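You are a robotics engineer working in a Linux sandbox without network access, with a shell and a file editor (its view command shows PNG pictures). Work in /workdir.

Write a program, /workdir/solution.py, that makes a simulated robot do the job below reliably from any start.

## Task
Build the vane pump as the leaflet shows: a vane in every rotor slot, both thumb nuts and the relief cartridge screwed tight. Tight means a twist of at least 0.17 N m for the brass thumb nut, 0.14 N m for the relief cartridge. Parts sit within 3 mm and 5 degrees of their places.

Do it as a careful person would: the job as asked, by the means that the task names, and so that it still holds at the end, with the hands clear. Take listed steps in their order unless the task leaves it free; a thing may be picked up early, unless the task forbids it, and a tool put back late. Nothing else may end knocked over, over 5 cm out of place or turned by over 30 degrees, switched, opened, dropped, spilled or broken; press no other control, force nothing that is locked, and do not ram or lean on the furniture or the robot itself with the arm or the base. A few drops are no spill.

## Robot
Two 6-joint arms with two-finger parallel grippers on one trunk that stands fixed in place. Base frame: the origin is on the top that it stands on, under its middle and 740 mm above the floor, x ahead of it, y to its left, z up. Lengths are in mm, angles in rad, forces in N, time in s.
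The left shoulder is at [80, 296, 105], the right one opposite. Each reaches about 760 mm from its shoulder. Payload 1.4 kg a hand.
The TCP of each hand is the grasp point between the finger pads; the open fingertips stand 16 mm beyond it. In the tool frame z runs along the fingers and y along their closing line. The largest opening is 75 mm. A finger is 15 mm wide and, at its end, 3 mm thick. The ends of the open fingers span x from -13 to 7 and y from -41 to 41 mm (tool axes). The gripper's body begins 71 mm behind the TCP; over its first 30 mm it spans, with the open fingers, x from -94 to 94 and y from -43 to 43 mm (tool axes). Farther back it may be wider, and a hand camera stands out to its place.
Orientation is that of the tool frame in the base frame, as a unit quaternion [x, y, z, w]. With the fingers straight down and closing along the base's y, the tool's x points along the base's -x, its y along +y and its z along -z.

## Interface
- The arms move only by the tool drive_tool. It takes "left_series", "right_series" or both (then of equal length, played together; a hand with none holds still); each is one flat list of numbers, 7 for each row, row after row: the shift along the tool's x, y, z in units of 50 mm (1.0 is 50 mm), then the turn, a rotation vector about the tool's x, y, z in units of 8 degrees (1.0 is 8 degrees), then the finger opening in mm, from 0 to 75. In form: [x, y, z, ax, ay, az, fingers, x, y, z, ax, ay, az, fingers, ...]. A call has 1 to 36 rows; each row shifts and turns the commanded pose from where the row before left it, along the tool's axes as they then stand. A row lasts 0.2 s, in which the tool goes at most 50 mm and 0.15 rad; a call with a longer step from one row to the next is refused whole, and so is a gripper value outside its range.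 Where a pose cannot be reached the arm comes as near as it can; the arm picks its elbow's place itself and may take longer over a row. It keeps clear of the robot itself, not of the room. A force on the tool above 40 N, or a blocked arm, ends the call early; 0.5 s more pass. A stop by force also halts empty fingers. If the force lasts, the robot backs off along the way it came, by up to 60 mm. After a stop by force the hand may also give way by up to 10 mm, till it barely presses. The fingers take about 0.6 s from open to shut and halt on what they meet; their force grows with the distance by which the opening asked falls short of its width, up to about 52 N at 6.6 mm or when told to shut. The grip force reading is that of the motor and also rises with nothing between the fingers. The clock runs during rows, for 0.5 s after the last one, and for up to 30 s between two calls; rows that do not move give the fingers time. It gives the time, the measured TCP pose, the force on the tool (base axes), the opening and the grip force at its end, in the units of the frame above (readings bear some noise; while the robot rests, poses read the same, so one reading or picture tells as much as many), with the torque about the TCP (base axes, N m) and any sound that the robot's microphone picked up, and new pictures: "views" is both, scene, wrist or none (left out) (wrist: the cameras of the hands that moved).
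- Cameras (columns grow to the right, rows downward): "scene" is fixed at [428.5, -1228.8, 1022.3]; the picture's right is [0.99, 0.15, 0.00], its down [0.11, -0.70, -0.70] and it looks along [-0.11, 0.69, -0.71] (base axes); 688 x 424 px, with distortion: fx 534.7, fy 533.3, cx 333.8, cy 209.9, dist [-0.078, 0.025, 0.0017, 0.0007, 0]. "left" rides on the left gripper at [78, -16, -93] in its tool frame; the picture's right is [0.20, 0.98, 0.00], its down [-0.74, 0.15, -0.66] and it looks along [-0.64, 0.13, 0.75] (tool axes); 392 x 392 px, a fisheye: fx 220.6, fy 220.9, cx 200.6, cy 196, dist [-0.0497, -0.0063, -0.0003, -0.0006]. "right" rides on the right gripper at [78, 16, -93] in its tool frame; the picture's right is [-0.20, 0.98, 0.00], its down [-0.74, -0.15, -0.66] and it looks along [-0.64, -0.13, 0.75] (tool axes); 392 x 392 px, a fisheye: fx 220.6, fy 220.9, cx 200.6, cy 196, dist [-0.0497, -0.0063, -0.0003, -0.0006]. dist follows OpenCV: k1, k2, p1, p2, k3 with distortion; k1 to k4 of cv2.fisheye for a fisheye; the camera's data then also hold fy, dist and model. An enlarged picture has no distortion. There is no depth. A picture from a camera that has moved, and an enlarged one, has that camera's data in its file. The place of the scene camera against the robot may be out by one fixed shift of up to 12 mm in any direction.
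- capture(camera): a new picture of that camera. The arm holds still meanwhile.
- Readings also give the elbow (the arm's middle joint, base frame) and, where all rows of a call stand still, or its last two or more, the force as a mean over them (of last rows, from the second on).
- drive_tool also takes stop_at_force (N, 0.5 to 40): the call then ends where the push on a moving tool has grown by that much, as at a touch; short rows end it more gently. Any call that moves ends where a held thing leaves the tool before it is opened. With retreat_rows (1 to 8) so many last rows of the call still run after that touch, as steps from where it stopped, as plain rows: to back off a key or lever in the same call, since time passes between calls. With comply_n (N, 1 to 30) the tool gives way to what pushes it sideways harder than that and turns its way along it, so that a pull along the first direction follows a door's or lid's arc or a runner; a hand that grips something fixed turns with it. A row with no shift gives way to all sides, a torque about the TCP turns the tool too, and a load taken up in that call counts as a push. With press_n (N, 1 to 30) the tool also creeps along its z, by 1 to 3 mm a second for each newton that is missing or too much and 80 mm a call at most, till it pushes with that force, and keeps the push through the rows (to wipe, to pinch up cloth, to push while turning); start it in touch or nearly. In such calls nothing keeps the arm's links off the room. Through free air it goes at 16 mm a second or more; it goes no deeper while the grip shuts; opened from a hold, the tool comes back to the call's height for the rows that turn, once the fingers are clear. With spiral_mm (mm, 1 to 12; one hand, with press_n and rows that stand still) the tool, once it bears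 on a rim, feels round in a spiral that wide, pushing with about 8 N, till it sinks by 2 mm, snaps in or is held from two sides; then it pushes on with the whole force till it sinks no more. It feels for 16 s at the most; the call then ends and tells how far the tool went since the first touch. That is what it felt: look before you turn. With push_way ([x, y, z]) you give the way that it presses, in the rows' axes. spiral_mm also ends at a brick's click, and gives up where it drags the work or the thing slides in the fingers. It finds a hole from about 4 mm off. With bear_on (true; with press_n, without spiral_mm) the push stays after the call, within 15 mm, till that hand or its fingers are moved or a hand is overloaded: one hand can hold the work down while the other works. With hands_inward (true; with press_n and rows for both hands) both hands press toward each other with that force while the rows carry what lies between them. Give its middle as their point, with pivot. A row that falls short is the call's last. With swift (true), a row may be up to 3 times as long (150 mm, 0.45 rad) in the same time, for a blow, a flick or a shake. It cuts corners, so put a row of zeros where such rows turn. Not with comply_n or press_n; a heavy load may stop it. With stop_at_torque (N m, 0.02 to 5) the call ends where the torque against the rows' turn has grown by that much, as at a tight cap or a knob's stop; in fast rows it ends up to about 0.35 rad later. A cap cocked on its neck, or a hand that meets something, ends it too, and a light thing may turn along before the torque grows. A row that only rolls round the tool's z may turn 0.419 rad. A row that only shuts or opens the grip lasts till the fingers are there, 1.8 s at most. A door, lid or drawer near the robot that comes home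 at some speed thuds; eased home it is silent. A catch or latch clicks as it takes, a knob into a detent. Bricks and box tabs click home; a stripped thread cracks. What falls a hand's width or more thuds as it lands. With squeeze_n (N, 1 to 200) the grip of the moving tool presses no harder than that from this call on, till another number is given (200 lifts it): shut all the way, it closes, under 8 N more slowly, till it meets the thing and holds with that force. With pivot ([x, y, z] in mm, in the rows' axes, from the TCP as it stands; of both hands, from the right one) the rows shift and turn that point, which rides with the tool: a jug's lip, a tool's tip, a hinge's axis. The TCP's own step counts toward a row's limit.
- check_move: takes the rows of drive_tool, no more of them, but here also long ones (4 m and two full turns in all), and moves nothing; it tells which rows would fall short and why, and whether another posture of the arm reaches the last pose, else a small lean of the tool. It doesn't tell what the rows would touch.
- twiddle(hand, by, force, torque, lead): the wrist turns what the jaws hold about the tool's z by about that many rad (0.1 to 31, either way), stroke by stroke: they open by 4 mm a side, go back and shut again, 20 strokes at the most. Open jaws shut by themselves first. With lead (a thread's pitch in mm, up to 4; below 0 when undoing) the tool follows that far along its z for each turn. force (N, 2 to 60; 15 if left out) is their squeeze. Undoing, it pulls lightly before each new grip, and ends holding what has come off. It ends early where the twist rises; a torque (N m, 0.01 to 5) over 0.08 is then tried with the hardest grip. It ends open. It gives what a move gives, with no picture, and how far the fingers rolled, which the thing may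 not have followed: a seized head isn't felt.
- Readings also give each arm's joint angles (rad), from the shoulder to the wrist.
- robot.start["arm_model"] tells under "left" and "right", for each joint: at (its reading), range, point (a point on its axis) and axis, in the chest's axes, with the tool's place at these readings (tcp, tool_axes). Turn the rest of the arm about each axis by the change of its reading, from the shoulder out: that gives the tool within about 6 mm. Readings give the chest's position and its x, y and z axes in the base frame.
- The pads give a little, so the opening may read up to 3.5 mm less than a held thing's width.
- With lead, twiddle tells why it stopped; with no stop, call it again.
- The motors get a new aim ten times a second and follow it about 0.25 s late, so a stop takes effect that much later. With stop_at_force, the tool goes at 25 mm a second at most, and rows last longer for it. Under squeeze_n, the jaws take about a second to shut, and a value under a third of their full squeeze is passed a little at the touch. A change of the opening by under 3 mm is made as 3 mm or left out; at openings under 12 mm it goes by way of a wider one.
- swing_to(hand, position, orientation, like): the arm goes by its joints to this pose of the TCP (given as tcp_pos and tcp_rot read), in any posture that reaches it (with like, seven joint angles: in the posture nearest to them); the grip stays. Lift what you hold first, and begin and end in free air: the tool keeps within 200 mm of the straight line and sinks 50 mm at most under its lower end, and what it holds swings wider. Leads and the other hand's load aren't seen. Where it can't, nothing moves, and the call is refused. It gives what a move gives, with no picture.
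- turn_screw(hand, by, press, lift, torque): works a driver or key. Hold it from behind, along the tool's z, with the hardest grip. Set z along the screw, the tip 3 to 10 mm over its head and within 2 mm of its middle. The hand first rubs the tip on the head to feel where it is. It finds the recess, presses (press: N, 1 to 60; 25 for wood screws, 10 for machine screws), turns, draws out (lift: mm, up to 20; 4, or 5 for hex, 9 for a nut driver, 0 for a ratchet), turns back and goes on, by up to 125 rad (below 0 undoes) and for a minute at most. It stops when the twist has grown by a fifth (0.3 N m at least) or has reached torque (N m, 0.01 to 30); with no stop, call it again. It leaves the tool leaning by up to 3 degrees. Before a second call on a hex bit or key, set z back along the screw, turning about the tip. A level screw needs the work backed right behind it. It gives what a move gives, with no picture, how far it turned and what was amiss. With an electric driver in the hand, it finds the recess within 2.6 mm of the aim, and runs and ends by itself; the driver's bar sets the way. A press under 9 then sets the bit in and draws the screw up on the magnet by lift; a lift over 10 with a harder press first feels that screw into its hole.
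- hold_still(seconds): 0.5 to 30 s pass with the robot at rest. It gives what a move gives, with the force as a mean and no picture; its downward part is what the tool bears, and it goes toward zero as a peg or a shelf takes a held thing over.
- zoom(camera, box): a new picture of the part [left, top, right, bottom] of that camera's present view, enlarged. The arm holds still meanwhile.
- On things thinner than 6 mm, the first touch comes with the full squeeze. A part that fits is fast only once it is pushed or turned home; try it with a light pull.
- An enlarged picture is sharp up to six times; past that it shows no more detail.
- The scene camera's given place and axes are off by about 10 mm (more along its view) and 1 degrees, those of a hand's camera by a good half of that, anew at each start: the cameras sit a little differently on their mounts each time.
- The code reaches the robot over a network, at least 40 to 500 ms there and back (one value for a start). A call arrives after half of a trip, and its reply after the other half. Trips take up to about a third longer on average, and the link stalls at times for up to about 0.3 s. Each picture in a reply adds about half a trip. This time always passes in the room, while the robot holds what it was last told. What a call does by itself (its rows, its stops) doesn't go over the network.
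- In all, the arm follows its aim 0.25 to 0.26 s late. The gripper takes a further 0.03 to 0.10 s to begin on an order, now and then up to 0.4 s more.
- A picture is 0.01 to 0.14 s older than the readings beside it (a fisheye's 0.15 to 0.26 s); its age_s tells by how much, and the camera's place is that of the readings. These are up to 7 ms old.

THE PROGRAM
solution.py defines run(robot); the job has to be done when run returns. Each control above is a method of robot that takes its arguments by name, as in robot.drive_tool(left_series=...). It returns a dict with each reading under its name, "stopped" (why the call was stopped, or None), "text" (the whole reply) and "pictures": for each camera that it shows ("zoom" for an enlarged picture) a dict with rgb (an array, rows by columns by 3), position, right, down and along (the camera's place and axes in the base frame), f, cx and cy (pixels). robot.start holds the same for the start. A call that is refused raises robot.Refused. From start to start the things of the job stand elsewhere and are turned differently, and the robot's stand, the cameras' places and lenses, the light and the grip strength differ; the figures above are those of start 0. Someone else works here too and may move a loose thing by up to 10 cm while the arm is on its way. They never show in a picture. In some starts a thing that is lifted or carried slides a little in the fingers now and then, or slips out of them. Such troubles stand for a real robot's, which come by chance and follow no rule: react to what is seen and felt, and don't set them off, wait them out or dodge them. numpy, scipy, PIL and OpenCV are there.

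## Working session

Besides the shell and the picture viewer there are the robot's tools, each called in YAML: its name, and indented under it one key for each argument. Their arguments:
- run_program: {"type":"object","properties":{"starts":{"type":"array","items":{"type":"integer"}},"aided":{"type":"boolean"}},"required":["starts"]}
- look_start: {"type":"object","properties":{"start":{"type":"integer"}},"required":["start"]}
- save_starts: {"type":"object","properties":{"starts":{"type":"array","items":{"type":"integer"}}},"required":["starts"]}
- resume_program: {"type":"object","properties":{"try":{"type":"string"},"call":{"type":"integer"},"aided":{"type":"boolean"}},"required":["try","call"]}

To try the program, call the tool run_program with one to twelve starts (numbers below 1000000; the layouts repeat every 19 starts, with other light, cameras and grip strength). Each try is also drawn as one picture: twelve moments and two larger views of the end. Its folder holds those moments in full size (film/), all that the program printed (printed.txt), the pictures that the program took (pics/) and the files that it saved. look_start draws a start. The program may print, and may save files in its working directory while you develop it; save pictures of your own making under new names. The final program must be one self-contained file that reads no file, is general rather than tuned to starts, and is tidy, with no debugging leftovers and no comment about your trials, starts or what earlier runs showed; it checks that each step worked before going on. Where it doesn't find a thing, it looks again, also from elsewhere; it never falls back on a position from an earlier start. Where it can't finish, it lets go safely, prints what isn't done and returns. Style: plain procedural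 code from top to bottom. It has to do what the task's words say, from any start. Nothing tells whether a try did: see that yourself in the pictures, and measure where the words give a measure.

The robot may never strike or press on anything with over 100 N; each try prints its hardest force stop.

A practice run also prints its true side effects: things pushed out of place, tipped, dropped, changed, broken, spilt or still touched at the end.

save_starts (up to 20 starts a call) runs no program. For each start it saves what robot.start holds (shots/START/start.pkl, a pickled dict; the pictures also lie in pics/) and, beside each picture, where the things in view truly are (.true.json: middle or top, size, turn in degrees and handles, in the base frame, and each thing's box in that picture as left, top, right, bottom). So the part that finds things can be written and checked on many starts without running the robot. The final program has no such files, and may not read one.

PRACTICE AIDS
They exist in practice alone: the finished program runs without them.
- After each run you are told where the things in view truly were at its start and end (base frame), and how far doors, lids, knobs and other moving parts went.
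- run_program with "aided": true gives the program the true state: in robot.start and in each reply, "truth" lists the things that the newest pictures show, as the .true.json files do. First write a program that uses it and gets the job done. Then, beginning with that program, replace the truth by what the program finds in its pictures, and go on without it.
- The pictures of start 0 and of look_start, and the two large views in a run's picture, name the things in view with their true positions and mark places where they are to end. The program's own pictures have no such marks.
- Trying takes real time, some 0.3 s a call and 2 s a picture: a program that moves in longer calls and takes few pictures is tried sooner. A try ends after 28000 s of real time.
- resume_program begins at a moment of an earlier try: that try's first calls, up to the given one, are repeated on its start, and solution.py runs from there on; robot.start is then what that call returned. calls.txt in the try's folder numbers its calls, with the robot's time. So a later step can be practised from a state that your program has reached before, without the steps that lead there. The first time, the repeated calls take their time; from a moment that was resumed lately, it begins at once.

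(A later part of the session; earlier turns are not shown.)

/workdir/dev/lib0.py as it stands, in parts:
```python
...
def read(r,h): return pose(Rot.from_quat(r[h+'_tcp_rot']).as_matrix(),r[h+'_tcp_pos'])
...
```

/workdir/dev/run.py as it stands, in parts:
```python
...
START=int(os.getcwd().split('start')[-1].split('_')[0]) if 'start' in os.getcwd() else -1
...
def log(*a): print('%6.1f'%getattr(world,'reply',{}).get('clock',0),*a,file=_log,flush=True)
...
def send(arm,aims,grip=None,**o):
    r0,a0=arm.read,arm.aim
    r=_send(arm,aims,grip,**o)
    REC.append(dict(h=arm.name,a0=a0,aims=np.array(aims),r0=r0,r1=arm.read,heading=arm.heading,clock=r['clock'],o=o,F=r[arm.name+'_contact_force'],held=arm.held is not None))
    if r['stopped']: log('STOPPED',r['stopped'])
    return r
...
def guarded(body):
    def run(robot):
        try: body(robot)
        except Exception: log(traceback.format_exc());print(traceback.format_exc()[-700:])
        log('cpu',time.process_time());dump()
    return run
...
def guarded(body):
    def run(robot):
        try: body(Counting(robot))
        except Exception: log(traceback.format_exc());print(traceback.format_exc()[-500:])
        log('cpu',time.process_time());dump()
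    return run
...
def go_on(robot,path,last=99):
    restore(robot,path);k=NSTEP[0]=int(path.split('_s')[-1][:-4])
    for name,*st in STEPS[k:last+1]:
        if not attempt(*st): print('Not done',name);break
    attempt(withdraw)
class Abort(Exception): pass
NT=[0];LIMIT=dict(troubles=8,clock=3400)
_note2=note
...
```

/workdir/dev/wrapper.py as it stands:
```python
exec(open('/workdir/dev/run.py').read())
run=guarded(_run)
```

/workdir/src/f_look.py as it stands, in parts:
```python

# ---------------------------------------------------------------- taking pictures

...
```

```bash
cd /workdir; cat dev/rec.py; python dev/rec.py 033_start102 578 620 | cut -c1-230; grep "plan cover" runs/033_start95/log.txt; python dev/rec.py 033_start95 630 662 | cut -c1-230
```

```text
# rec.py run t0 t1 : commanded and reached joints
exec(open('/workdir/dev/dv.py').read())
np.set_printoptions(precision=3,suppress=True,linewidth=200)
for r in load(sys.argv[1])['rec']:
    if float(sys.argv[2])<=r['clock']<=float(sys.argv[3]):
        arm=Record(base=np.array([60,300*(1 if r['h']=='left' else -1),105.]))
        print('%.1f'%r['clock'],r['h'][0],len(r['aims']),r['r1'],'lag',((r['aims'][-1]-r['r1'])*1000).round().astype(int),'tcp',tool_pose(arm,r['r1'])[:3,3].round(1),r['F'],r['o'] or '')
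589.3 r 30 [ 1.419  0.841  0.846  1.414 -0.04  -0.899] lag [  5  24 -23  12  -7 -12] tcp [100.4 148.8  69.9] [-0.9, -10.0, -3.0] 
591.2 r 3 [ 1.409  0.826  0.989  1.294 -0.016 -0.905] lag [ -4 -22  -3  -5   8  -6] tcp [100.6 146.4  41.2] [1.7, 8.9, 1.1] 
592.1 r 4 [ 1.412  0.822  1.03   1.251 -0.022 -0.901] lag [  8  21  32 -40  -9 -11] tcp [100.5 146.7  32.5] [1.0, 6.8, 1.0] 
593.5 r 2 [ 1.41   0.826  1.021  1.253 -0.028 -0.883] lag [  3  37   5 -27  -7  -4] tcp [103.  147.2  32.7] [-2.0, -7.0, -2.3] 
594.3 r 2 [ 1.409  0.826  1.012  1.253 -0.028 -0.881] lag [  2  45   6 -22  15 -32] tcp [103.7 149.3  34.9] [-2.0, -7.0, -2.9] 
595.3 r 2 [ 1.408  0.828  0.999  1.278 -0.026 -0.88 ] lag [  2  52   9 -26  15 -34] tcp [103.2 146.4  37.4] [-2.3, -9.7, -1.5] 
596.2 r 2 [ 1.408  0.826  0.994  1.277 -0.026 -0.88 ] lag [  1  65   2 -27  18 -35] tcp [103.5 148.   39.6] [-2.8, -9.7, -2.6] 
597.2 r 2 [ 1.408  0.831  0.988  1.282 -0.026 -0.88 ] lag [  1  66   3 -28  20 -37] tcp [103.5 148.1  39. ] [-2.3, -10.5, -1.5] 
598.1 r 2 [ 1.408  0.833  0.984  1.285 -0.026 -0.88 ] lag [  2  71   0 -29  22 -39] tcp [103.5 148.   39. ] [-1.8, -9.7, -1.5] 
599.1 r 2 [ 1.408  0.831  0.986  1.283 -0.026 -0.88 ] lag [  2  78  -5 -25  24 -41] tcp [103.6 148.2  39.2] [-0.9, -9.6, -2.3] 
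600.1 r 2 [ 1.408  0.832  0.985  1.283 -0.026 -0.88 ] lag [  1  80  -3 -29  26 -43] tcp [103.6 148.2  39.2] [-1.4, -9.8, -2.0] 
601.0 r 2 [ 1.408  0.832  0.985  1.283 -0.026 -0.88 ] lag [  2  84  -3 -30  28 -46] tcp [103.7 148.2  39.2] [-1.8, -9.5, -1.4] 
602.0 r 2 [ 1.408  0.835  0.981  1.286 -0.026 -0.88 ] lag [  1  84   1 -35  30 -48] tcp [103.7 148.3  38.9] [-2.2, -8.8, -1.5] 
606.4 r 6 [ 1.411  0.831  0.986  1.281 -0.026 -0.881] lag [   8   41 -195  167   11  -15] tcp [102.5 148.7  39.4] [-0.7, -0.4, 0.1] 
615.6 r 28 [-0.509 -0.454  1.988  1.234 -0.047 -0.001] lag [   4   16 -139  144   -9   -4] tcp [ 225.3 -401.   171.6] [2.5, 0.1, 1.9] 
 602.0 plan cover tilt 44.00000000000003 [1.32 0.51 1.76 0.15 0.33 0.33] [ 0.71 -0.26  2.26  0.74 -0.67 -0.95]
 707.4 plan cover tilt 0.0 [1.04 0.13 2.11 0.9  0.02 0.14] [ 0.27  0.13  1.79  1.22 -0.   -1.06]
630.5 r 4 [1.282 0.332 1.8   0.271 0.341 0.39 ] lag [ 2 -7  4 -3 10  3] tcp [157. 166.  73.] [1.4, 6.0, -0.1] 
636.9 r 17 [ 0.696 -0.311  2.15   0.845 -0.672 -0.918] lag [ 18   0  16 -25 -34 -35] tcp [ 313.9 -187.2  134.7] [1.3, 3.2, 2.3] 
639.5 r 4 [ 0.706 -0.3    2.193  0.801 -0.681 -0.933] lag [ 28  20  17 -23 -30 -29] tcp [ 313.6 -185.2  122. ] [0.7, -1.1, 1.6] 
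640.5 r 2 [ 0.707 -0.298  2.192  0.801 -0.682 -0.933] lag [ 20  22  -3  -8 -19 -24] tcp [ 313.7 -185.   121.8] [-0.4, -1.6, -0.2] 
641.5 r 2 [ 0.704 -0.297  2.191  0.801 -0.68  -0.933] lag [ 22  21  -4  -8  -5 -24] tcp [ 314.1 -185.6  121.8] [-1.6, -1.0, -1.1] 
642.5 r 2 [ 0.707 -0.298  2.192  0.801 -0.68  -0.934] lag [ 19  26  -5  -7  -4 -23] tcp [ 313.7 -184.7  121.8] [-1.0, -2.5, -1.5] 
643.5 r 2 [ 0.707 -0.298  2.192  0.801 -0.68  -0.934] lag [ 20  29  -5  -8  -3 -26] tcp [ 313.5 -184.7  121.7] [-1.3, -1.6, 0.2] 
644.5 r 2 [ 0.707 -0.298  2.192  0.801 -0.68  -0.934] lag [ 21  32  -5  -7  -3 -30] tcp [ 313.5 -184.7  121.6] [-1.0, -0.8, 1.3] 
645.5 r 2 [ 0.707 -0.289  2.192  0.801 -0.679 -0.934] lag [ 22  26  -4  -8  -4 -33] tcp [ 313.7 -184.4  119.6] [-1.9, -2.1, -0.8] 
646.5 r 2 [ 0.706 -0.318  2.192  0.801 -0.677 -0.936] lag [ 24   6  -5  -7  -6 -32] tcp [ 313.2 -184.6  126.6] [0.6, 0.3, -0.7] 
647.5 r 2 [ 0.709 -0.304  2.192  0.801 -0.677 -0.939] lag [ 21  27  -5  -7  -3 -34] tcp [ 313.2 -183.7  122.9] [1.1, -2.7, -0.8] 
648.5 r 2 [ 0.709 -0.304  2.192  0.801 -0.677 -0.937] lag [ 22  27  -4  -8  -3 -17] tcp [ 313.1 -183.7  122.9] [-1.0, -1.9, -0.4] 
649.7 r 2 [ 0.707 -0.298  2.191  0.802 -0.675 -0.938] lag [ 24  25  -3  -9  -5 -20] tcp [ 313.2 -183.9  121.6] [-1.4, -3.3, -0.5] 
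651.7 r 2 [ 0.712 -0.298  2.192  0.802 -0.686 -0.94 ] lag [ 20  21  14 -24 -23 -20] tcp [ 313.4 -184.1  122.2] [0.7, -1.1, 2.0] 
652.7 r 2 [ 0.712 -0.298  2.192  0.801 -0.686 -0.939] lag [ 19  23  -5  -7 -22 -21] tcp [ 313.4 -184.2  121.9] [-0.8, -3.1, -1.1] 
653.7 r 2 [ 0.712 -0.297  2.192  0.801 -0.686 -0.939] lag [ 20  27  -4  -7 -24 -24] tcp [ 313.4 -184.1  121.8] [-0.9, -3.3, -1.1] 
654.7 r 2 [ 0.712 -0.297  2.192  0.801 -0.686 -0.939] lag [ 21  30  -4  -8 -27 -27] tcp [ 313.4 -184.1  121.8] [-0.4, -1.7, -1.5] 
655.7 r 2 [ 0.712 -0.294  2.192  0.801 -0.686 -0.937] lag [ 23  30  -4  -7 -29 -32] tcp [ 313.5 -184.2  120.9] [-0.6, -1.2, -0.7] 
656.7 r 2 [ 0.711 -0.293  2.192  0.802 -0.687 -0.938] lag [ 24  18  -4  -8 -30 -32] tcp [ 313.7 -184.4  120.9] [-0.9, -2.5, -2.1] 
657.7 r 2 [ 0.71  -0.294  2.192  0.801 -0.684 -0.944] lag [ 21   2  -4  -7  -6 -27] tcp [ 313.8 -184.   121.3] [0.0, -1.1, -2.2] 
658.7 r 2 [ 0.711 -0.295  2.191  0.801 -0.684 -0.941] lag [ 21   0  -4  -8  -4 -18] tcp [ 313.7 -183.7  121.4] [1.2, 1.7, -1.5] 
659.8 r 2 [ 0.712 -0.294  2.19   0.802 -0.684 -0.942] lag [ 21   0  -3  -8  -3 -18] tcp [ 313.7 -183.5  121.5] [1.9, 0.3, -1.3] 
660.8 r 2 [ 0.712 -0.294  2.191  0.802 -0.684 -0.932] lag [22  0 -5 -7 -3 -9] tcp [ 313.5 -183.9  121.5] [1.1, 1.2, -2.0] 
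661.8 r 2 [ 0.713 -0.296  2.191  0.801 -0.684 -0.931] lag [ 22   2  -5  -7  -3 -24] tcp [ 313.4 -183.9  121.7] [1.9, 1.4, -0.9] 
```

```bash
cd /workdir; grep CHECKPOINT runs/033_start95/log.txt | grep s13;  grep CHECKPOINT runs/033_start102/log.txt | grep s13; ls runs/033_start95 | head -30; sed -n 1,6p runs/033_start95/calls.txt | cut -c1-300; awk '$0 ~ /check_move/' runs/033_start102/calls.txt | head -5 | cut -c1-300; awk '$0 ~ /check_move/' runs/033_start95/calls.txt | wc -l; ls dev; grep -rh "fall short\|falls short\|fell short" runs/*/log.txt runs/*/printed.txt | grep -v "arm fell short" | sort | uniq | cut -c1-400 | head -20
```

```text
 595.1 CHECKPOINT s13 call 459
 569.9 CHECKPOINT s13 call 459
calls.txt
ck_s0.pkl
ck_s1.pkl
ck_s10.pkl
ck_s11.pkl
ck_s12.pkl
ck_s13.pkl
ck_s14.pkl
ck_s15.pkl
ck_s16.pkl
ck_s17.pkl
ck_s2.pkl
ck_s3.pkl
ck_s4.pkl
ck_s5.pkl
ck_s6.pkl
ck_s7.pkl
ck_s8.pkl
ck_s9.pkl
data.pkl
film
film.png
keep.pkl
log.txt
pics
printed.txt
solution.py
1 1.2 s drive_tool
2 4.5 s drive_tool
3 6.1 s drive_tool
4 6.2 s zoom
5 7.8 s drive_tool
6 7.9 s zoom
462 577.8 s check_move
486 608.0 s check_move
487 608.1 s check_move
488 608.1 s check_move
489 608.2 s check_move
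95
__pycache__
allrec.pkl
build.py
cart.pkl
dv.py
ed.py
final.py
fing.pkl
fing2.pkl
fits.pkl
kin.pkl
leaf.pkl
lib0.py
multi.sh
nut.pkl
off.py
ortho.py
pairs.pkl
pl.pkl
probe1.py
pumpobs.pkl
pumpobs2.pkl
pumpobs3.pkl
pumpobs4.pkl
q3.npy
rec.py
run.py
show.py
t1.py
t10.py
t11.py
t12.py
t13.py
t14.py
t15.py
t16.py
t17.py
t18.py
t19.py
t2.py
t20.py
t21.py
t22.py
t23.py
t24.py
t25.py
t26.py
t27.py
t28.py
t29.py
t3.py
t30.py
t31.py
t32.py
t33.py
t34.py
t35.py
t36.py
t4.py
t5.py
t50.py
t51.py
t52.py
t53.py
t54.py
t6.py
t60.py
t61.py
t62.py
t63.py
t64.py
t65.py
t66.py
t67.py
t68.py
t69.py
t7.py
t8.py
t9.py
tr.sh
truth.py
vcol.pkl
wrapper.py
  14.4 right hand would fall short: row 1 (row 1: joint 4 at its end (1 is at the shoulder); short by 336.0 mm and 0.0 rad; no clear posture reaches the last pose from here)
  14.4 right hand would fall short: row 17, 18, 19, 20, 21, 22, 23, 24, 25 (row 17: the arm would meet the robot's body; short by 4.0 mm and 0.0 rad; no clear posture reaches the last pose from here)
  22.4 [1.6, 0.71, 1.052, 1.259, -0.01, -1.153] {'stopped': None, 'text': 'right hand would fall short: row 30 (row 30: the arm would meet the other arm; short by 12.0 mm and 0.0 rad; no clear posture reaches the last pose from here; it does with the tool turned by [0.087, 0.244, 0.035] rad about the base axes)', 'right hand would fall short': 'row 30 (row 30: the arm would meet the other arm; sho
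  22.4 [1.6, 0.838, 0.996, 1.277, -0.022, -0.909] {'stopped': None, 'text': 'right hand would fall short: row 29, 30 (row 29: the arm would meet the other arm; short by 13.0 mm and 0.0 rad; no clear posture reaches the last pose from here; it does with the tool turned by [0.209, 0.175, 0.017] rad about the base axes)', 'right hand would fall short': 'row 29, 30 (row 29: the arm would meet the othe
  22.4 [1.8, 0.4, 1.6, 1.1, 0, 0] {'stopped': None, 'text': "right hand would fall short: row 24, 25, 26, 27, 28, 29, 30 (row 24: the arm would meet the robot's body; short by 12.0 mm and 0.035 rad; no clear posture reaches the last pose from here)", 'right hand would fall short': "row 24, 25, 26, 27, 28, 29, 30 (row 24: the arm would meet the robot's body; short by 12.0 mm and 0.035 rad; no clear
  22.4 [2.0, 0, 1.8, 1.3, 0, 0] {'stopped': None, 'text': "right hand would fall short: row 23, 24, 25, 26, 27, 28, 29, 30 (row 23: the arm would meet the robot's body; short by 11.0 mm and 0.052 rad; no clear posture reaches the last pose from here; it does with the tool turned by [0.471, 0.209, 0.0] rad about the base axes)", 'right hand would fall short': "row 23, 24, 25, 26, 27, 28, 29, 30 (ro
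```

```bash
cd /workdir; cat > solution.py <<'E'
exec(open('/workdir/dev/run.py').read())
_tr=take_reading
def take_reading(r):
    t=r['text'];k=t.find('clock')
    extra=[l for l in t.split('\n') if not any(l.startswith(p) for p in ('clock','left_','right_','chest'))]
    a=world.main
    if extra: log('TEXT',extra,[k for k in r if not k.startswith(('left_','right_','chest')) and k not in ('text','clock','stopped','pictures')])
    return _tr(r)
_s2=send
def send(arm,aims,grip=None,**o):
    r=_s2(arm,aims,grip,**o)
    log('sent',len(aims),arm.read.round(3).tolist(),((arm.aim-arm.read)*1000).round().astype(int),r[arm.name+'_contact_force'])
    return r
def body(robot):
    cm=robot.r.check_move
    def check(**k):
        r=cm(**k);log('CHECK',r['text'][:200]);return r
    robot.check_move=check
    LIMIT['troubles']=2 if START==102 else 1
    go_on(robot,'033_start%d/ck_s13.pkl'%START,13)
run=guarded(body)
E
```

```text
(no output)
```

resume_program:
  try: "033_start95"
  call: 459
  aided: true

```text
start 95: the program ran to its end; ended at 652 s after 37 calls; force stops 0; side effects: none; picture: runs/034_start95/film.png
truly, at the start (base frame, mm): bronze port plate middle [174.0, -200.0, 4.0], turned 32.0 degrees; cam ring middle [303.0, -33.0, 12.0], turned -36.0 degrees; slotted rotor middle [215.0, 68.0, 12.0], turned 0.0 degrees; pump vane middle [450.0, -363.0, 16.0], turned 39.0 degrees; pump vane middle [475.0, -394.0, 16.0], turned 39.0 degrees; pump vane middle [481.0, -338.0, 16.0], turned 39.0 degrees; pump vane middle [506.0, -368.0, 16.0], turned 39.0 degrees; clear pump cover middle [147.0, 201.0, 6.0], turned -100.0 degrees; brass thumb nut middle [519.0, -596.0, 7.0], turned 36.0 degrees; brass thumb nut middle [356.0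, -396.0, 7.0], turned -148.0 degrees; relief cartridge middle [539.0, -308.0, 13.0], turned 73.0 degrees; leaflet middle [694.0, 227.0, 133.0], turned 135.0 degrees; leaflet middle [555.0, -74.0, 133.0], turned -45.0 degrees; vane holder middle [503.0, -397.0, 6.0], turned -51.0 degrees
truly, at the end (base frame, mm): bronze port plate middle [322.0, -188.0, 48.0], turned -45.0 degrees; cam ring middle [321.0, -188.0, 64.0], turned -45.0 degrees; slotted rotor middle [321.0, -187.0, 64.0], turned -45.0 degrees; pump vane middle [321.0, -203.0, 64.0], turned 90.0 degrees; pump vane middle [333.0, -199.0, 64.0], turned -46.0 degrees; pump vane middle [310.0, -199.0, 64.0], turned 46.0 degrees; pump vane middle [310.0, -176.0, 64.0], turned 135.0 degrees; pump vane middle [321.0, -172.0, 64.0], turned 90.0 degrees; pump vane middle [304.0, -187.0, 64.0], turned 1.0 degrees; pump vane middle [336.0, -188.0, 64.0], turned 0.0 degrees; pump vane middle [331.0, -177.0, 64.0], turned 46.0 degrees; clear pump cover middle [322.0, -188.0, 82.0], turned 135.0 degrees; brass thumb nut middle [519.0, -596.0, 7.0], turned 36.0 degrees; brass thumb nut middle [356.0, -396.0, 7.0], turned -148.0 degrees; relief cartridge middle [539.0, -308.0, 13.0], turned 73.0 degrees; vane holder middle [505.0, -398.0, 6.0], turned -51.0 degrees
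```

resume_program:
  try: "033_start102"
  call: 459
  aided: true

```text
start 102: the program ran to its end; ended at 677 s after 98 calls; force stops 0; side effects: vane cover is still touched; picture: runs/035_start102/film.png
truly, at the start (base frame, mm): bronze port plate middle [172.0, -101.0, 4.0], turned -104.0 degrees; cam ring middle [238.0, 18.0, 12.0], turned 137.0 degrees; slotted rotor middle [471.0, -187.0, 12.0], turned -52.0 degrees; pump vane middle [384.0, -363.0, 16.0], turned 19.0 degrees; pump vane middle [397.0, -400.0, 16.0], turned 19.0 degrees; pump vane middle [410.0, -438.0, 16.0], turned 19.0 degrees; pump vane middle [423.0, -476.0, 16.0], turned 19.0 degrees; pump vane middle [421.0, -349.0, 16.0], turned 19.0 degrees; pump vane middle [435.0, -387.0, 16.0], turned 19.0 degrees; pump vane middle [448.0, -425.0, 16.0], turned 19.0 degrees; pump vane middle [461.0, -463.0, 16.0], turned 19.0 degrees; clear pump cover middle [105.0, 134.0, 6.0], turned 30.0 degrees; brass thumb nut middle [544.0, -515.0, 7.0], turned 62.0 degrees; brass thumb nut middle [266.0, -329.0, 7.0], turned -168.0 degrees; relief cartridge middle [669.0, -485.0, 13.0], turned 26.0 degrees; vane holder middle [422.0, -413.0, 6.0], turned -71.0 degrees
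truly, at the end (base frame, mm): bronze port plate middle [322.0, -188.0, 48.0], turned 135.0 degrees; cam ring middle [322.0, -188.0, 64.0], turned -45.0 degrees; slotted rotor middle [322.0, -188.0, 64.0], turned -45.0 degrees; pump vane middle [304.0, -188.0, 64.0], turned 2.0 degrees; pump vane middle [332.0, -178.0, 64.0], turned 46.0 degrees; pump vane middle [332.0, -199.0, 64.0], turned -45.0 degrees; pump vane middle [321.0, -204.0, 64.0], turned 89.0 degrees; pump vane middle [310.0, -177.0, 64.0], turned -46.0 degrees; pump vane middle [336.0, -188.0, 64.0], turned 0.0 degrees; pump vane middle [322.0, -172.0, 64.0], turned 90.0 degrees; pump vane middle [310.0, -199.0, 64.0], turned 45.0 degrees; clear pump cover middle [324.0, -187.0, 109.0], turned -45.0 degrees; brass thumb nut middle [544.0, -515.0, 7.0], turned 62.0 degrees; brass thumb nut middle [266.0, -329.0, 7.0], turned -168.0 degrees; relief cartridge middle [669.0, -485.0, 13.0], turned 26.0 degrees; vane holder middle [424.0, -414.0, 6.0], turned -71.0 degrees
Trouble: the fingers did not get round the cover.
ception, another exception occurred:

Traceback (most recent call last):
  File "<string>", line 75, in run
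  File "solution.py", line 20, in body
    go_on(robot,'033_start%d/ck_s13.pkl'%START,13)
    ~~~~~^^^^^^^^^^^^^^^^^^^^^^^^^^^^^^^^^^^^^^^^^
  File "<string>", line 92, in go_on
  File "<string>", line 84, in attempt
  File "/workdir/src/k_run.py", line 52, in attempt
    note('TROUBLE', trouble)
    ~~~~^^^^^^^^^^^^^^^^^^^^
  File "<string>", line 100, in note
<run_path>.Abort: dev abort
```

```bash
cd /workdir; cut -c1-260 runs/034_start95/log.txt | head -70; echo; cut -c1-260 runs/035_start102/log.txt | head -130
```

```text
 595.1 restored 595.7 595.1
 595.1 CHECKPOINT s13 call 459
 595.1 STEP 13 stack ['cover', 76.0]
 595.1 TEXT ["right joints allow a turn about the tool's z of: [0.349, -3.665]"] ["right joints allow a turn about the tool's z of", 'truth']
 602.3 sent 19 [1.384, 0.339, 1.675, 0.621, 0.005, -1.559] [  5  22 -21 -12  -7  -8] [-0.1, -6.8, -0.5]
 602.3 #1 cover r f551 score 0.54 len 1177 [ 3.53  2.82  4.7   1.04 -1.08  0.17]
 602.3 CHECK every row is in reach
 602.3 plan cover tilt 44.00000000000003 [1.32 0.5  1.74 0.16 0.33 0.33] [ 0.71 -0.26  2.24  0.76 -0.67 -0.96]
 605.1 TEXT ["right joints allow a turn about the tool's z of: [2.443, -1.571]"] ["right joints allow a turn about the tool's z of", 'truth']
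 611.9 sent 23 [1.278, 0.351, 1.852, 0.202, 0.355, 0.387] [-5 22  6 -9 10 16] [-0.6, 0.5, 2.6]
 611.9 #2 cover r f850 score 0.45 len 1746 [ 1.67  2.61 -0.04 -0.5   0.49  0.09]
 611.9 TEXT ["right joints allow a turn about the tool's z of: [2.443, -1.745]"] ["right joints allow a turn about the tool's z of", 'truth']
 614.1 sent 4 [1.311, 0.436, 1.794, 0.183, 0.33, 0.368] [  6  19 -19 -14 -15  -9] [-1.1, -5.3, -0.2]
 614.1 TEXT ["right joints allow a turn about the tool's z of: [2.443, -1.745]"] ["right joints allow a turn about the tool's z of", 'truth']
 615.5 sent 4 [1.328, 0.493, 1.756, 0.16, 0.313, 0.356] [  6  30 -25 -20  -9  -9] [-1.3, -6.8, 0.0]
 615.5 #3 cover r f774 score 0.46 len 1887 [-0.04  0.13  0.18  0.25  0.   -0.44]
 615.5 TEXT ["right joints allow a turn about the tool's z of: [2.443, -1.745]"] ["right joints allow a turn about the tool's z of", 'truth']
 617.3 sent 2 [1.326, 0.496, 1.755, 0.151, 0.314, 0.342] [  2  28  -3 -23   0  -6] [0.3, -2.4, 2.1]
 617.3 TEXT ["right joints allow a turn about the tool's z of: [2.443, -1.745]"] ["right joints allow a turn about the tool's z of", 'truth']
 618.3 sent 2 [1.325, 0.496, 1.756, 0.143, 0.314, 0.354] [  2  29  -6 -13   0  10] [-1.3, -2.8, 1.6]
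 618.3 TEXT ["right joints allow a turn about the tool's z of: [2.443, -1.745]"] ["right joints allow a turn about the tool's z of", 'truth']
 619.3 sent 2 [1.326, 0.501, 1.756, 0.142, 0.313, 0.344] [ -1  27  -5 -14   2  -9] [-0.4, -2.1, 1.7]
 619.3 TEXT ["right joints allow a turn about the tool's z of: [2.443, -1.745]"] ["right joints allow a turn about the tool's z of", 'truth']
 620.8 sent 1 [1.325, 0.501, 1.756, 0.142, 0.313, 0.342] [ -1  27  -5 -14   2  -6] [-1.3, -1.5, 2.7]
 620.8 picked cover miss 0.8 [-0.32 -0.34  0.75  0.   -0.   -0.01] width 58.5 52.3
 620.8 TEXT ["right joints allow a turn about the tool's z of: [2.443, -1.571]"] ["right joints allow a turn about the tool's z of", 'truth']
 622.2 sent 4 [1.328, 0.486, 1.732, 0.187, 0.313, 0.354] [  6 -23 -25   6  -9  11] [0.8, 1.1, -3.5]
 622.2 TEXT ["right joints allow a turn about the tool's z of: [2.443, -1.571]"] ["right joints allow a turn about the tool's z of", 'truth']
 623.8 sent 5 [1.287, 0.347, 1.796, 0.265, 0.339, 0.386] [ -4 -22  11   2  12   6] [0.6, 5.8, -0.8]
 623.8 #4 held cover r f727 score 0.40 len 1766 [ 0.21 -0.21 -0.35  0.01  0.01  0.26]
 623.8 TEXT ["right joints allow a turn about the tool's z of: [1.047, -3.316]"] ["right joints allow a turn about the tool's z of", 'truth']
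 630.3 sent 17 [0.705, -0.291, 2.144, 0.872, -0.66, -0.939] [  1  -8  15 -28 -24 -14] [0.9, 2.0, 1.8]
 630.3 #5 held cover r f730 score 0.51 len 1772 [-0.11 -0.06 -0.11  0.01  0.01  0.03]
 630.3 #6 pump r f225 score 0.48 len 3111 [0.45 2.73 1.94 0.3  0.12 0.19]
 630.3 TEXT ["right joints allow a turn about the tool's z of: [1.047, -3.316]"] ["right joints allow a turn about the tool's z of", 'truth']
 632.9 sent 4 [0.71, -0.275, 2.178, 0.818, -0.663, -0.949] [ 12  11  15 -23 -24 -17] [0.6, -0.2, 1.7]
 632.9 TEXT ["right joints allow a turn about the tool's z of: [1.047, -3.316]"] ["right joints allow a turn about the tool's z of", 'truth']
 633.9 sent 2 [0.704, -0.286, 2.179, 0.816, -0.663, -0.954] [  6 -13  -7  -3  -4 -14] [0.9, 1.3, -2.6]
 633.9 lined miss 0.9 [ 0.31  0.07 23.88  0.01  0.01 -0.  ] moved 19.3
 633.9 #7 held cover r f731 score 0.50 len 1776 [-0.1  -0.03  0.06 -0.01 -0.02  0.03]
 633.9 #8 pump r f219 score 0.48 len 3318 [0.33 0.85 0.65 0.01 0.16 0.15]
 633.9 lined miss 0.8 [ 0.12 -0.08 24.    0.01  0.01 -0.  ] moved 0.0
 633.9 TEXT ["right joints allow a turn about the tool's z of: [1.047, -3.316]"] ["right joints allow a turn about the tool's z of", 'truth']
 636.4 sent 4 [0.702, -0.24, 2.179, 0.814, -0.663, -0.951] [ 2 16 -6 -5 -3 -2] [-1.9, -1.6, -0.8]
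 636.4 dipped [ 0.71 -0.45 12.67 -0.03  0.01 -0.  ] entry 19.599999999999994 [-1.9, -1.6, -0.8]
 636.4 TEXT ["right joints allow a turn about the tool's z of: [1.047, -3.316]"] ["right joints allow a turn about the tool's z of", 'truth']
 637.8 sent 4 [0.707, -0.265, 2.259, 0.721, -0.67, -0.954] [ 14  26  10 -16 -16 -12] [-1.5, -0.9, 3.7]
 637.8 lowered [ 1.99 -0.24  0.09  0.01  0.   -0.01] [-1.5, -0.9, 3.7]
 637.8 TEXT ["right joints allow a turn about the tool's z of: [1.047, -3.316]"] ["right joints allow a turn about the tool's z of", 'truth']
 638.6 sent 1 [0.703, -0.265, 2.258, 0.721, -0.67, -0.951] [ 4  3 -2 -2  0 -1] [-0.7, 0.9, -0.7]
 638.6 TEXT ["right joints allow a turn about the tool's z of: [1.047, -3.316]"] ["right joints allow a turn about the tool's z of", 'truth']
 639.6 sent 1 [0.703, -0.264, 2.257, 0.723, -0.67, -0.952] [ 4  2 -1 -4  1 -1] [-0.5, -0.4, -1.9]
 639.6 TEXT ["right joints allow a turn about the tool's z of: [1.047, -3.316]"] ["right joints allow a turn about the tool's z of", 'truth']
 641.2 sent 5 [0.704, -0.285, 2.138, 0.853, -0.67, -0.952] [  9  -9 -16  10  -9 -13] [0.1, -0.8, -2.5]
 641.2 #9 pump r f226 score 0.49 len 3093 [0.23 0.67 0.87 0.02 0.15 0.  ]
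 641.2 #10 seated cover r f587 score 0.50 len 1550 [0.08 1.18 0.9  0.26 0.26 0.07]
 641.2 CHECKPOINT s14 call 489
 641.2 STEP 14 withdraw []
 646.2 TEXT ["right joints allow a turn about the tool's z of: [1.047, -3.316]"] ["right joints allow a turn about the tool's z of", 'truth']
 648.1 sent 6 [0.709, -0.271, 1.999, 0.988, -0.67, -0.962] [  3  12 -20  13 -10  -3] [-0.8, -4.3, -3.0]
 648.1 TEXT ["right joints allow a turn about the tool's z of: [2.269, -2.269]"] ["right joints allow a turn about the tool's z of", 'truth']
 652.1 sent 16 [-0.498, -0.435, 1.831, 1.393, -0.002, 0.027] [-11  -6 -17  14  15  15] [1.6, 0.9, -2.4]
 652.1 cpu 9.190534623

 569.9 restored 570.5 569.9
 569.9 CHECKPOINT s13 call 459
 569.9 STEP 13 stack ['cover', 76.0]
 569.9 TEXT ["right joints allow a turn about the tool's z of: [4.014, -0.175]"] ["right joints allow a turn about the tool's z of", 'truth']
 577.4 sent 12 [1.338, 0.12, 1.494, 1.208, 0.005, 1.731] [  3 -22 -11 -18   8  14] [0.1, -0.1, -3.8]
 577.4 #1 cover r f952 score 0.56 len 1242 [-3.33  1.19  5.88  0.76 -0.02  2.91]
 577.4 CHECK every row is in reach
 577.4 plan cover tilt 0.0 [ 1.42  0.83  1.02  1.28  0.01 -0.88] [ 0.3   0.11  1.8   1.23 -0.   -1.07]
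 579.9 TEXT ["right joints allow a turn about the tool's z of: [1.396, -2.793]"] ["right joints allow a turn about the tool's z of", 'truth']
 588.0 TEXT ["right joints allow a turn about the tool's z of: [1.047, 0.0]"] ["right joints allow a turn about the tool's z of", 'truth']
 589.6 sent 30 [1.419, 0.84, 0.838, 1.415, -0.026, -0.901] [  4  24 -13   8   2 -11] [-1.0, -8.6, -1.8]
 589.6 #2 cover r f552 score 0.59 len 1477 [-1.16 -0.19  0.56  0.76  0.61 -0.4 ]
 589.6 TEXT ["right joints allow a turn about the tool's z of: [1.047, -0.175]"] ["right joints allow a turn about the tool's z of", 'truth']
 591.4 sent 4 [1.409, 0.832, 0.975, 1.3, -0.016, -0.905] [ -5 -27  12 -12   8  -9] [0.9, 8.9, 0.9]
 591.4 TEXT ["right hand out of reach, approached as far as the arm can: row 2 (row 2: the arm would meet the robot's body; short by 15.0 mm and 0.017 rad)", "right joints allow a turn about the tool's z of: [0.0, 0.0]"] ['right hand out of reach, approached a
 592.4 sent 4 [1.411, 0.831, 1.023, 1.255, -0.021, -0.903] [  8  12  39 -44  -9 -12] [1.7, 6.2, 0.8]
 592.4 #3 cover r f542 score 0.48 len 1742 [ 0.87  0.3  -0.3   0.04  0.18  0.2 ]
 592.4 TEXT ["right joints allow a turn about the tool's z of: [0.0, 0.0]"] ["right joints allow a turn about the tool's z of", 'truth']
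 593.9 sent 2 [1.408, 0.834, 0.996, 1.265, -0.026, -0.878] [  3  31  25 -36  -7  -4] [-2.2, -7.7, -1.4]
 593.9 TEXT ["right hand out of reach, approached as far as the arm can: row 1 (row 1: the arm would meet the robot's body; short by 4.0 mm and 0.052 rad)", "right joints allow a turn about the tool's z of: [1.047, 0.0]"] ['right hand out of reach, approached 
 594.7 sent 2 [1.408, 0.833, 0.996, 1.265, -0.026, -0.878] [  1  51  -3  -2  16 -31] [-1.7, -7.6, -2.6]
 594.7 TEXT ["right hand out of reach, approached as far as the arm can: row 1 (row 1: the arm would meet the robot's body; short by 3.0 mm and 0.017 rad)", "right joints allow a turn about the tool's z of: [1.047, 0.0]"] ['right hand out of reach, approached 
 595.4 sent 2 [1.408, 0.833, 0.996, 1.266, -0.026, -0.876] [  1  54  -2 -15  18 -34] [-1.3, -6.3, -1.1]
 595.4 TEXT ["right joints allow a turn about the tool's z of: [0.0, 0.0]"] ["right joints allow a turn about the tool's z of", 'truth']
 596.4 sent 2 [1.408, 0.834, 0.995, 1.266, -0.026, -0.876] [  1  57  -2 -17  20 -36] [-2.7, -7.1, -3.2]
 596.4 TEXT ["right joints allow a turn about the tool's z of: [1.047, 0.0]"] ["right joints allow a turn about the tool's z of", 'truth']
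 597.4 sent 2 [1.408, 0.833, 0.995, 1.279, -0.026, -0.876] [  1  62  -3 -14  22 -40] [-1.1, -7.3, -1.5]
 597.4 TEXT ["right joints allow a turn about the tool's z of: [1.047, 0.0]"] ["right joints allow a turn about the tool's z of", 'truth']
 598.3 sent 2 [1.408, 0.833, 0.993, 1.278, -0.026, -0.878] [  1  65   0 -26  24 -38] [-1.6, -5.9, -1.1]
 598.3 TEXT ["right joints allow a turn about the tool's z of: [0.0, 0.0]"] ["right joints allow a turn about the tool's z of", 'truth']
 599.3 sent 2 [1.408, 0.834, 0.992, 1.279, -0.026, -0.878] [  1  68  -1 -28  26 -41] [-0.1, -7.1, -0.9]
 599.3 TEXT ["right joints allow a turn about the tool's z of: [0.0, 0.0]"] ["right joints allow a turn about the tool's z of", 'truth']
 600.3 sent 2 [1.408, 0.835, 0.991, 1.28, -0.026, -0.878] [  1  73  -2 -28  28 -43] [-0.2, -4.7, -0.6]
 600.3 TEXT ["right joints allow a turn about the tool's z of: [0.0, 0.0]"] ["right joints allow a turn about the tool's z of", 'truth']
 601.2 sent 2 [1.408, 0.835, 0.991, 1.28, -0.026, -0.878] [  1  76  -2 -30  30 -45] [-1.7, -6.5, 0.0]
 601.2 TEXT ["right joints allow a turn about the tool's z of: [0.0, 0.0]"] ["right joints allow a turn about the tool's z of", 'truth']
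 602.2 sent 2 [1.408, 0.833, 0.993, 1.277, -0.026, -0.878] [  1  81  -4 -29  32 -47] [-0.4, -6.6, -0.9]
 602.2 TROUBLE the fingers did not get round the cover
 602.2     pick:99 < fetch:135 < fit_part:193 < stack:210 < attempt:49
 605.8 TEXT ["right hand out of reach, approached as far as the arm can: row 1 (row 1: the arm would meet the robot's body; short by 7.0 mm and 0.017 rad)", "right joints allow a turn about the tool's z of: [1.047, 0.0]"] ['right hand out of reach, approached 
 606.6 sent 6 [1.41, 0.832, 0.993, 1.277, -0.026, -0.878] [   8   38 -187  163   13  -13] [-0.1, -0.6, -0.1]
 606.6 CHECK right hand would fall short: row 20, 21, 22, 23, 24, 25, 26, 27 (row 20: the arm would meet the robot's body; short by 6.0 mm and 0.0 rad; no clear posture reaches the last pose from here; it does wit
 606.6 CHECK right hand would fall short: row 19, 20, 21, 22, 23, 24, 25, 26, 27 (row 19: the arm would meet the robot's body; short by 4.0 mm and 0.0 rad; no clear posture reaches the last pose from here; it does
 606.6 CHECK right hand would fall short: row 19, 20, 21, 22, 23, 24, 25, 26, 27 (row 19: the arm would meet the robot's body; short by 7.0 mm and 0.0 rad; no clear posture reaches the last pose from here; it does
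 606.6 CHECK every row is in reach
 606.6 plan cover tilt 10.000000000000028 [ 1.33  0.84  1.06  1.3   0.19 -1.18] [ 0.17  0.09  1.87  1.23  0.17 -1.33]
 610.8 TEXT ["right joints allow a turn about the tool's z of: [0.873, -0.349]"] ["right joints allow a turn about the tool's z of", 'truth']
 612.6 sent 5 [1.31, 0.852, 0.868, 1.443, 0.136, -1.174] [ -6  25 -16  11  21 -21] [-2.9, -10.6, -2.3]
 612.6 #4 cover r f627 score 0.65 len 1660 [-2.87 -1.11  0.2  -0.13 -0.19 -0.45]
 612.6 TEXT ["right joints allow a turn about the tool's z of: [0.698, -0.873]"] ["right joints allow a turn about the tool's z of", 'truth']
 614.5 sent 4 [1.329, 0.829, 1.028, 1.318, 0.138, -1.202] [  2 -25   4  -5  19 -17] [1.9, 8.6, 1.0]
 614.5 TEXT ["right hand out of reach, approached as far as the arm can: row 3 (row 3: the arm would meet the robot's body; short by 11.0 mm and 0.017 rad)", "right joints allow a turn about the tool's z of: [0.698, 0.0]"] ['right hand out of reach, approached
 615.6 sent 4 [1.333, 0.825, 1.097, 1.248, 0.142, -1.21] [  6  14  15 -15  15 -18] [0.9, 4.2, 0.9]
 615.6 #5 cover r f563 score 0.53 len 1882 [ 2.54  0.97 -1.55 -0.37 -0.13  0.5 ]
 615.6 TEXT ["right joints allow a turn about the tool's z of: [0.698, -0.349]"] ["right joints allow a turn about the tool's z of", 'truth']
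 617.0 sent 2 [1.332, 0.826, 1.096, 1.241, 0.142, -1.208] [  2   0  17 -22   1  -3] [1.6, 3.9, -0.4]
 617.0 TEXT ["right joints allow a turn about the tool's z of: [0.698, -0.349]"] ["right joints allow a turn about the tool's z of", 'truth']
 618.0 sent 2 [1.332, 0.827, 1.095, 1.24, 0.14, -1.206] [  1   1  20 -20   3  -3] [2.0, 5.9, 0.7]
 618.0 TEXT ["right joints allow a turn about the tool's z of: [0.698, -0.349]"] ["right joints allow a turn about the tool's z of", 'truth']
 619.0 sent 2 [1.332, 0.824, 1.1, 1.232, 0.14, -1.206] [  0   5  18 -15   1  -1] [2.4, 7.1, -0.1]
 619.0 TEXT ["right joints allow a turn about the tool's z of: [0.698, -0.349]"] ["right joints allow a turn about the tool's z of", 'truth']
 620.0 sent 2 [1.332, 0.826, 1.098, 1.235, 0.14, -1.206] [  1  -1  16 -17   1  -2] [0.6, 4.7, -0.3]
 620.0 TEXT ["right joints allow a turn about the tool's z of: [0.698, -0.349]"] ["right joints allow a turn about the tool's z of", 'truth']
 620.9 sent 2 [1.332, 0.824, 1.1, 1.233, 0.14, -1.206] [  1   4  15 -16   1  -1] [1.5, 5.5, -0.8]
 620.9 TEXT ["right joints allow a turn about the tool's z of: [0.698, -0.698]"] ["right joints allow a turn about the tool's z of", 'truth']
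 622.4 sent 1 [1.332, 0.824, 1.102, 1.231, 0.14, -1.204] [  1   4  14 -14   1  -3] [1.6, 5.0, 0.0]
 622.4 picked cover miss 0.8 [-0.14  0.39  0.52  0.01  0.   -0.  ] width 58.6 54.9
 622.4 TEXT ["right joints allow a turn about the tool's z of: [0.873, -0.873]"] ["right joints allow a turn about the tool's z of", 'truth']
 623.8 sent 4 [1.335, 0.828, 1.027, 1.309, 0.129, -1.196] [  5  25 -16   7   2   4] [-1.5, -6.5, -2.2]
 623.8 TEXT ["right joints allow a turn about the tool's z of: [0.873, -0.524]"] ["right joints allow a turn about the tool's z of", 'truth']
 625.1 sent 4 [1.313, 0.783, 0.917, 1.409, 0.142, -1.172] [-7 -6 -6  0 20  0] [-1.3, 0.4, -3.1]
 625.1 #6 held cover r f561 score 0.56 len 1828 [ 0.33 -0.27  0.61 -0.09 -0.36  0.09]
 625.1 TEXT ["right joints allow a turn about the tool's z of: [0.698, -3.665]"] ["right joints allow a turn about the tool's z of", 'truth']
 630.5 sent 21 [0.16, 0.077, 1.753, 1.305, 0.133, -1.343] [  2 -26  41 -22  -9 -25] [5.7, 2.0, 0.6]
 630.5 #7 held cover r f560 score 0.51 len 1836 [-0.   -0.01  0.27 -0.01 -0.01 -0.1 ]
 630.5 #8 pump r f401 score 0.48 len 3423 [-0.59 -0.63 -1.01  0.02  0.2   0.15]
 630.5 TEXT ["right joints allow a turn about the tool's z of: [0.698, -3.665]"] ["right joints allow a turn about the tool's z of", 'truth']
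 633.1 sent 5 [0.167, 0.057, 1.808, 1.25, 0.157, -1.345] [ 11 -25  41 -21  -3 -19] [5.1, -0.2, 1.3]
 633.1 TEXT ["right joints allow a turn about the tool's z of: [0.698, -3.491]"] ["right joints allow a turn about the tool's z of", 'truth']
 634.0 sent 2 [0.161, 0.071, 1.809, 1.253, 0.157, -1.321] [  7   8  32  -6 -18  -7] [-1.6, 0.1, 1.0]
 634.0 TEXT ["right joints allow a turn about the tool's z of: [0.698, -3.665]"] ["right joints allow a turn about the tool's z of", 'truth']
 635.0 sent 2 [0.16, 0.071, 1.807, 1.257, 0.157, -1.329] [  3 -28  35  -6 -20 -28] [4.1, 1.7, 0.3]
 635.0 TEXT ["right joints allow a turn about the tool's z of: [0.698, -3.665]"] ["right joints allow a turn about the tool's z of", 'truth']
 635.9 sent 2 [0.158, 0.068, 1.808, 1.259, 0.157, -1.331] [  3 -24  34  -4 -20 -27] [4.6, 1.4, 0.2]
 635.9 TEXT ["right joints allow a turn about the tool's z of: [0.698, -3.665]"] ["right joints allow a turn about the tool's z of", 'truth']
 636.9 sent 2 [0.168, 0.068, 1.808, 1.258, 0.145, -1.346] [ 12 -22  34  -2 -23 -24] [4.9, 0.3, 1.1]
 636.9 TEXT ["right joints allow a turn about the tool's z of: [0.698, -3.665]"] ["right joints allow a turn about the tool's z of", 'truth']
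 637.9 sent 2 [0.165, 0.057, 1.817, 1.254, 0.145, -1.324] [  4 -27  45 -27  -7  -6] [4.2, -0.1, 1.3]
 637.9 TEXT ["right joints allow a turn about the tool's z of: [0.698, -3.665]"] ["right joints allow a turn about the tool's z of", 'truth']
 638.8 sent 2 [0.162, 0.057, 1.824, 1.247, 0.145, -1.328] [  4  -2  36 -18  -9 -30] [-0.4, 0.5, 0.8]
 638.8 TEXT ["right joints allow a turn about the tool's z of: [0.698, -3.665]"] ["right joints allow a turn about the tool's z of", 'truth']
 639.8 sent 2 [0.161, 0.07, 1.825, 1.25, 0.145, -1.333] [  3   7  18  -5 -11 -28] [-3.4, 0.4, -0.9]
 639.8 TEXT ["right joints allow a turn about the tool's z of: [0.698, -3.665]"] ["right joints allow a turn about the tool's z of", 'truth']
 640.8 sent 2 [0.16, 0.067, 1.823, 1.253, 0.152, -1.339] [  2 -26  22  -6  -2 -22] [0.9, 0.9, -1.5]
 640.8 TEXT ["right joints allow a turn about the tool's z of: [0.698, -3.665]"] ["right joints allow a turn about the tool's z of", 'truth']
 641.7 sent 2 [0.158, 0.068, 1.821, 1.256, 0.154, -1.339] [  4 -28  24  -5 -13 -17] [1.8, 0.7, -1.4]
 641.7 TEXT ["right joints allow a turn about the tool's z of: [0.698, -3.665]"] ["right joints allow a turn about the tool's z of", 'truth']
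 642.7 sent 2 [0.166, 0.061, 1.823, 1.258, 0.149, -1.34] [ 13 -24  22  -4 -23 -27] [1.8, -0.2, -2.9]
 642.7 lined miss 2.1 [-0.42  0.71 25.67  0.01  0.01  0.  ] moved 28.7
 642.7 #9 held cover r f559 score 0.52 len 1832 [-0.04  0.03 -0.03 -0.02  0.08 -0.01]
 642.7 #10 pump r f392 score 0.45 len 3419 [-0.09 -0.44 -1.08 -0.05  0.16  0.14]
 642.7 TEXT ["right joints allow a turn about the tool's z of: [0.698, -3.665]"] ["right joints allow a turn about the tool's z of", 'truth']
 644.7 sent 2 [0.161, 0.079, 1.809, 1.26, 0.15, -1.333] [  6   7  11  -4 -11  -9] [-5.0, 0.2, -2.4]
 644.7 TEXT ["right joints allow a turn about the tool's z of: [0.698, -3.665]"] ["right joints allow a turn about the tool's z of", 'truth']
 645.6 sent 2 [0.16, 0.06, 1.809, 1.248, 0.149, -1.332] [  2 -27  42 -23 -12 -25] [4.3, 0.9, 0.3]
 645.6 TEXT ["right joints allow a turn about the tool's z of: [0.698, -3.665]"] ["right joints allow a turn about the tool's z of", 'truth']
 646.6 sent 2 [0.168, 0.061, 1.809, 1.249, 0.147, -1.337] [ 11  -3  34  -3 -23 -29] [1.3, -1.2, 0.3]
 646.6 TEXT ["right joints allow a turn about the tool's z of: [0.698, -3.665]"] ["right joints allow a turn about the tool's z of", 'truth']
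 647.6 sent 2 [0.163, 0.06, 1.81, 1.253, 0.147, -1.338] [  6   0  36  -7 -17 -25] [-0.3, 0.4, 0.7]
 647.6 TEXT ["right joints allow a turn about the tool's z of: [0.698, -3.665]"] ["right joints allow a turn about the tool's z of", 'truth']
 648.5 sent 2 [0.161, 0.073, 1.812, 1.253, 0.147, -1.337] [  4   8  35  -3 -19 -29] [-0.1, 0.2, 1.1]
 648.5 TEXT ["right joints allow a turn about the tool's z of: [0.698, -3.665]"] ["right joints allow a turn about the tool's z of", 'truth']
 649.5 sent 2 [0.159, 0.072, 1.81, 1.257, 0.147, -1.34] [  3 -27  39  -6 -19 -26] [5.2, 1.0, 1.9]
 649.5 TEXT ["right joints allow a turn about the tool's z of: [0.698, -3.665]"] ["right joints allow a turn about the tool's z of", 'truth']
 650.5 sent 2 [0.168, 0.06, 1.814, 1.256, 0.135, -1.34] [ 12 -19  34  -1 -22 -25] [4.2, -1.1, 0.8]
 650.5 TEXT ["right joints allow a turn about the tool's z of: [0.698, -3.665]"] ["right joints allow a turn about the tool's z of", 'truth']
 651.4 sent 2 [0.169, 0.062, 1.82, 1.254, 0.136, -1.34] [  9  -3  37 -18   4 -24] [2.1, -0.9, 1.4]
 651.4 TEXT ["right joints allow a turn about the tool's z of: [0.698, -3.665]"] ["right joints allow a turn about the tool's z of", 'truth']
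 652.4 sent 2 [0.163, 0.056, 1.819, 1.248, 0.161, -1.339] [  7 -23  31 -24  -3 -26] [2.5, 0.8, -0.4]
 652.4 TEXT ["right joints allow a turn about the tool's z of: [0.698, -3.665]"] ["right joints allow a turn about the tool's z of", 'truth']
 653.4 sent 2 [0.162, 0.073, 1.822, 1.251, 0.159, -1.34] [  3   5  22  -5 -24 -27] [-3.1, 0.4, -1.8]
 653.4 lined miss 5.6 [-1.04  3.12 23.65  0.02  0.02  0.  ] moved 6.6
 653.4 #11 held cover r f559 score 0.48 len 1831 [ 0.01 -0.02 -0.05 -0.05  0.04 -0.01]
 653.4 #12 pump r f392 score 0.44 len 3384 [ 0.54 -0.66 -1.47  0.06  0.02  0.05]
 653.4 TEXT ["right joints allow a turn about the tool's z of: [0.698, -3.665]"] ["right joints allow a turn about the tool's z of", 'truth']
 655.3 sent 2 [0.168, 0.05, 1.819, 1.243, 0.152, -1.34] [  9 -22  34 -20 -25 -25] [4.1, -0.2, -0.7]
 655.3 TEXT ["right joints allow a turn about the tool's z of: [0.698, -3.665]"] ["right joints allow a turn about the tool's z of", 'truth']
 656.3 sent 2 [0.163, 0.064, 1.821, 1.244, 0.152, -1.341] [  7  10  25  -3 -19 -20] [-1.4, 1.5, 0.7]
 656.3 TEXT ["right joints allow a turn about the tool's z of: [0.698, -3.665]"] ["right joints allow a turn about the tool's z of", 'truth']
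 657.2 sent 2 [0.161, 0.063, 1.82, 1.248, 0.152, -1.34] [  3 -26  29  -7 -21 -22] [3.5, 1.8, -1.0]
```

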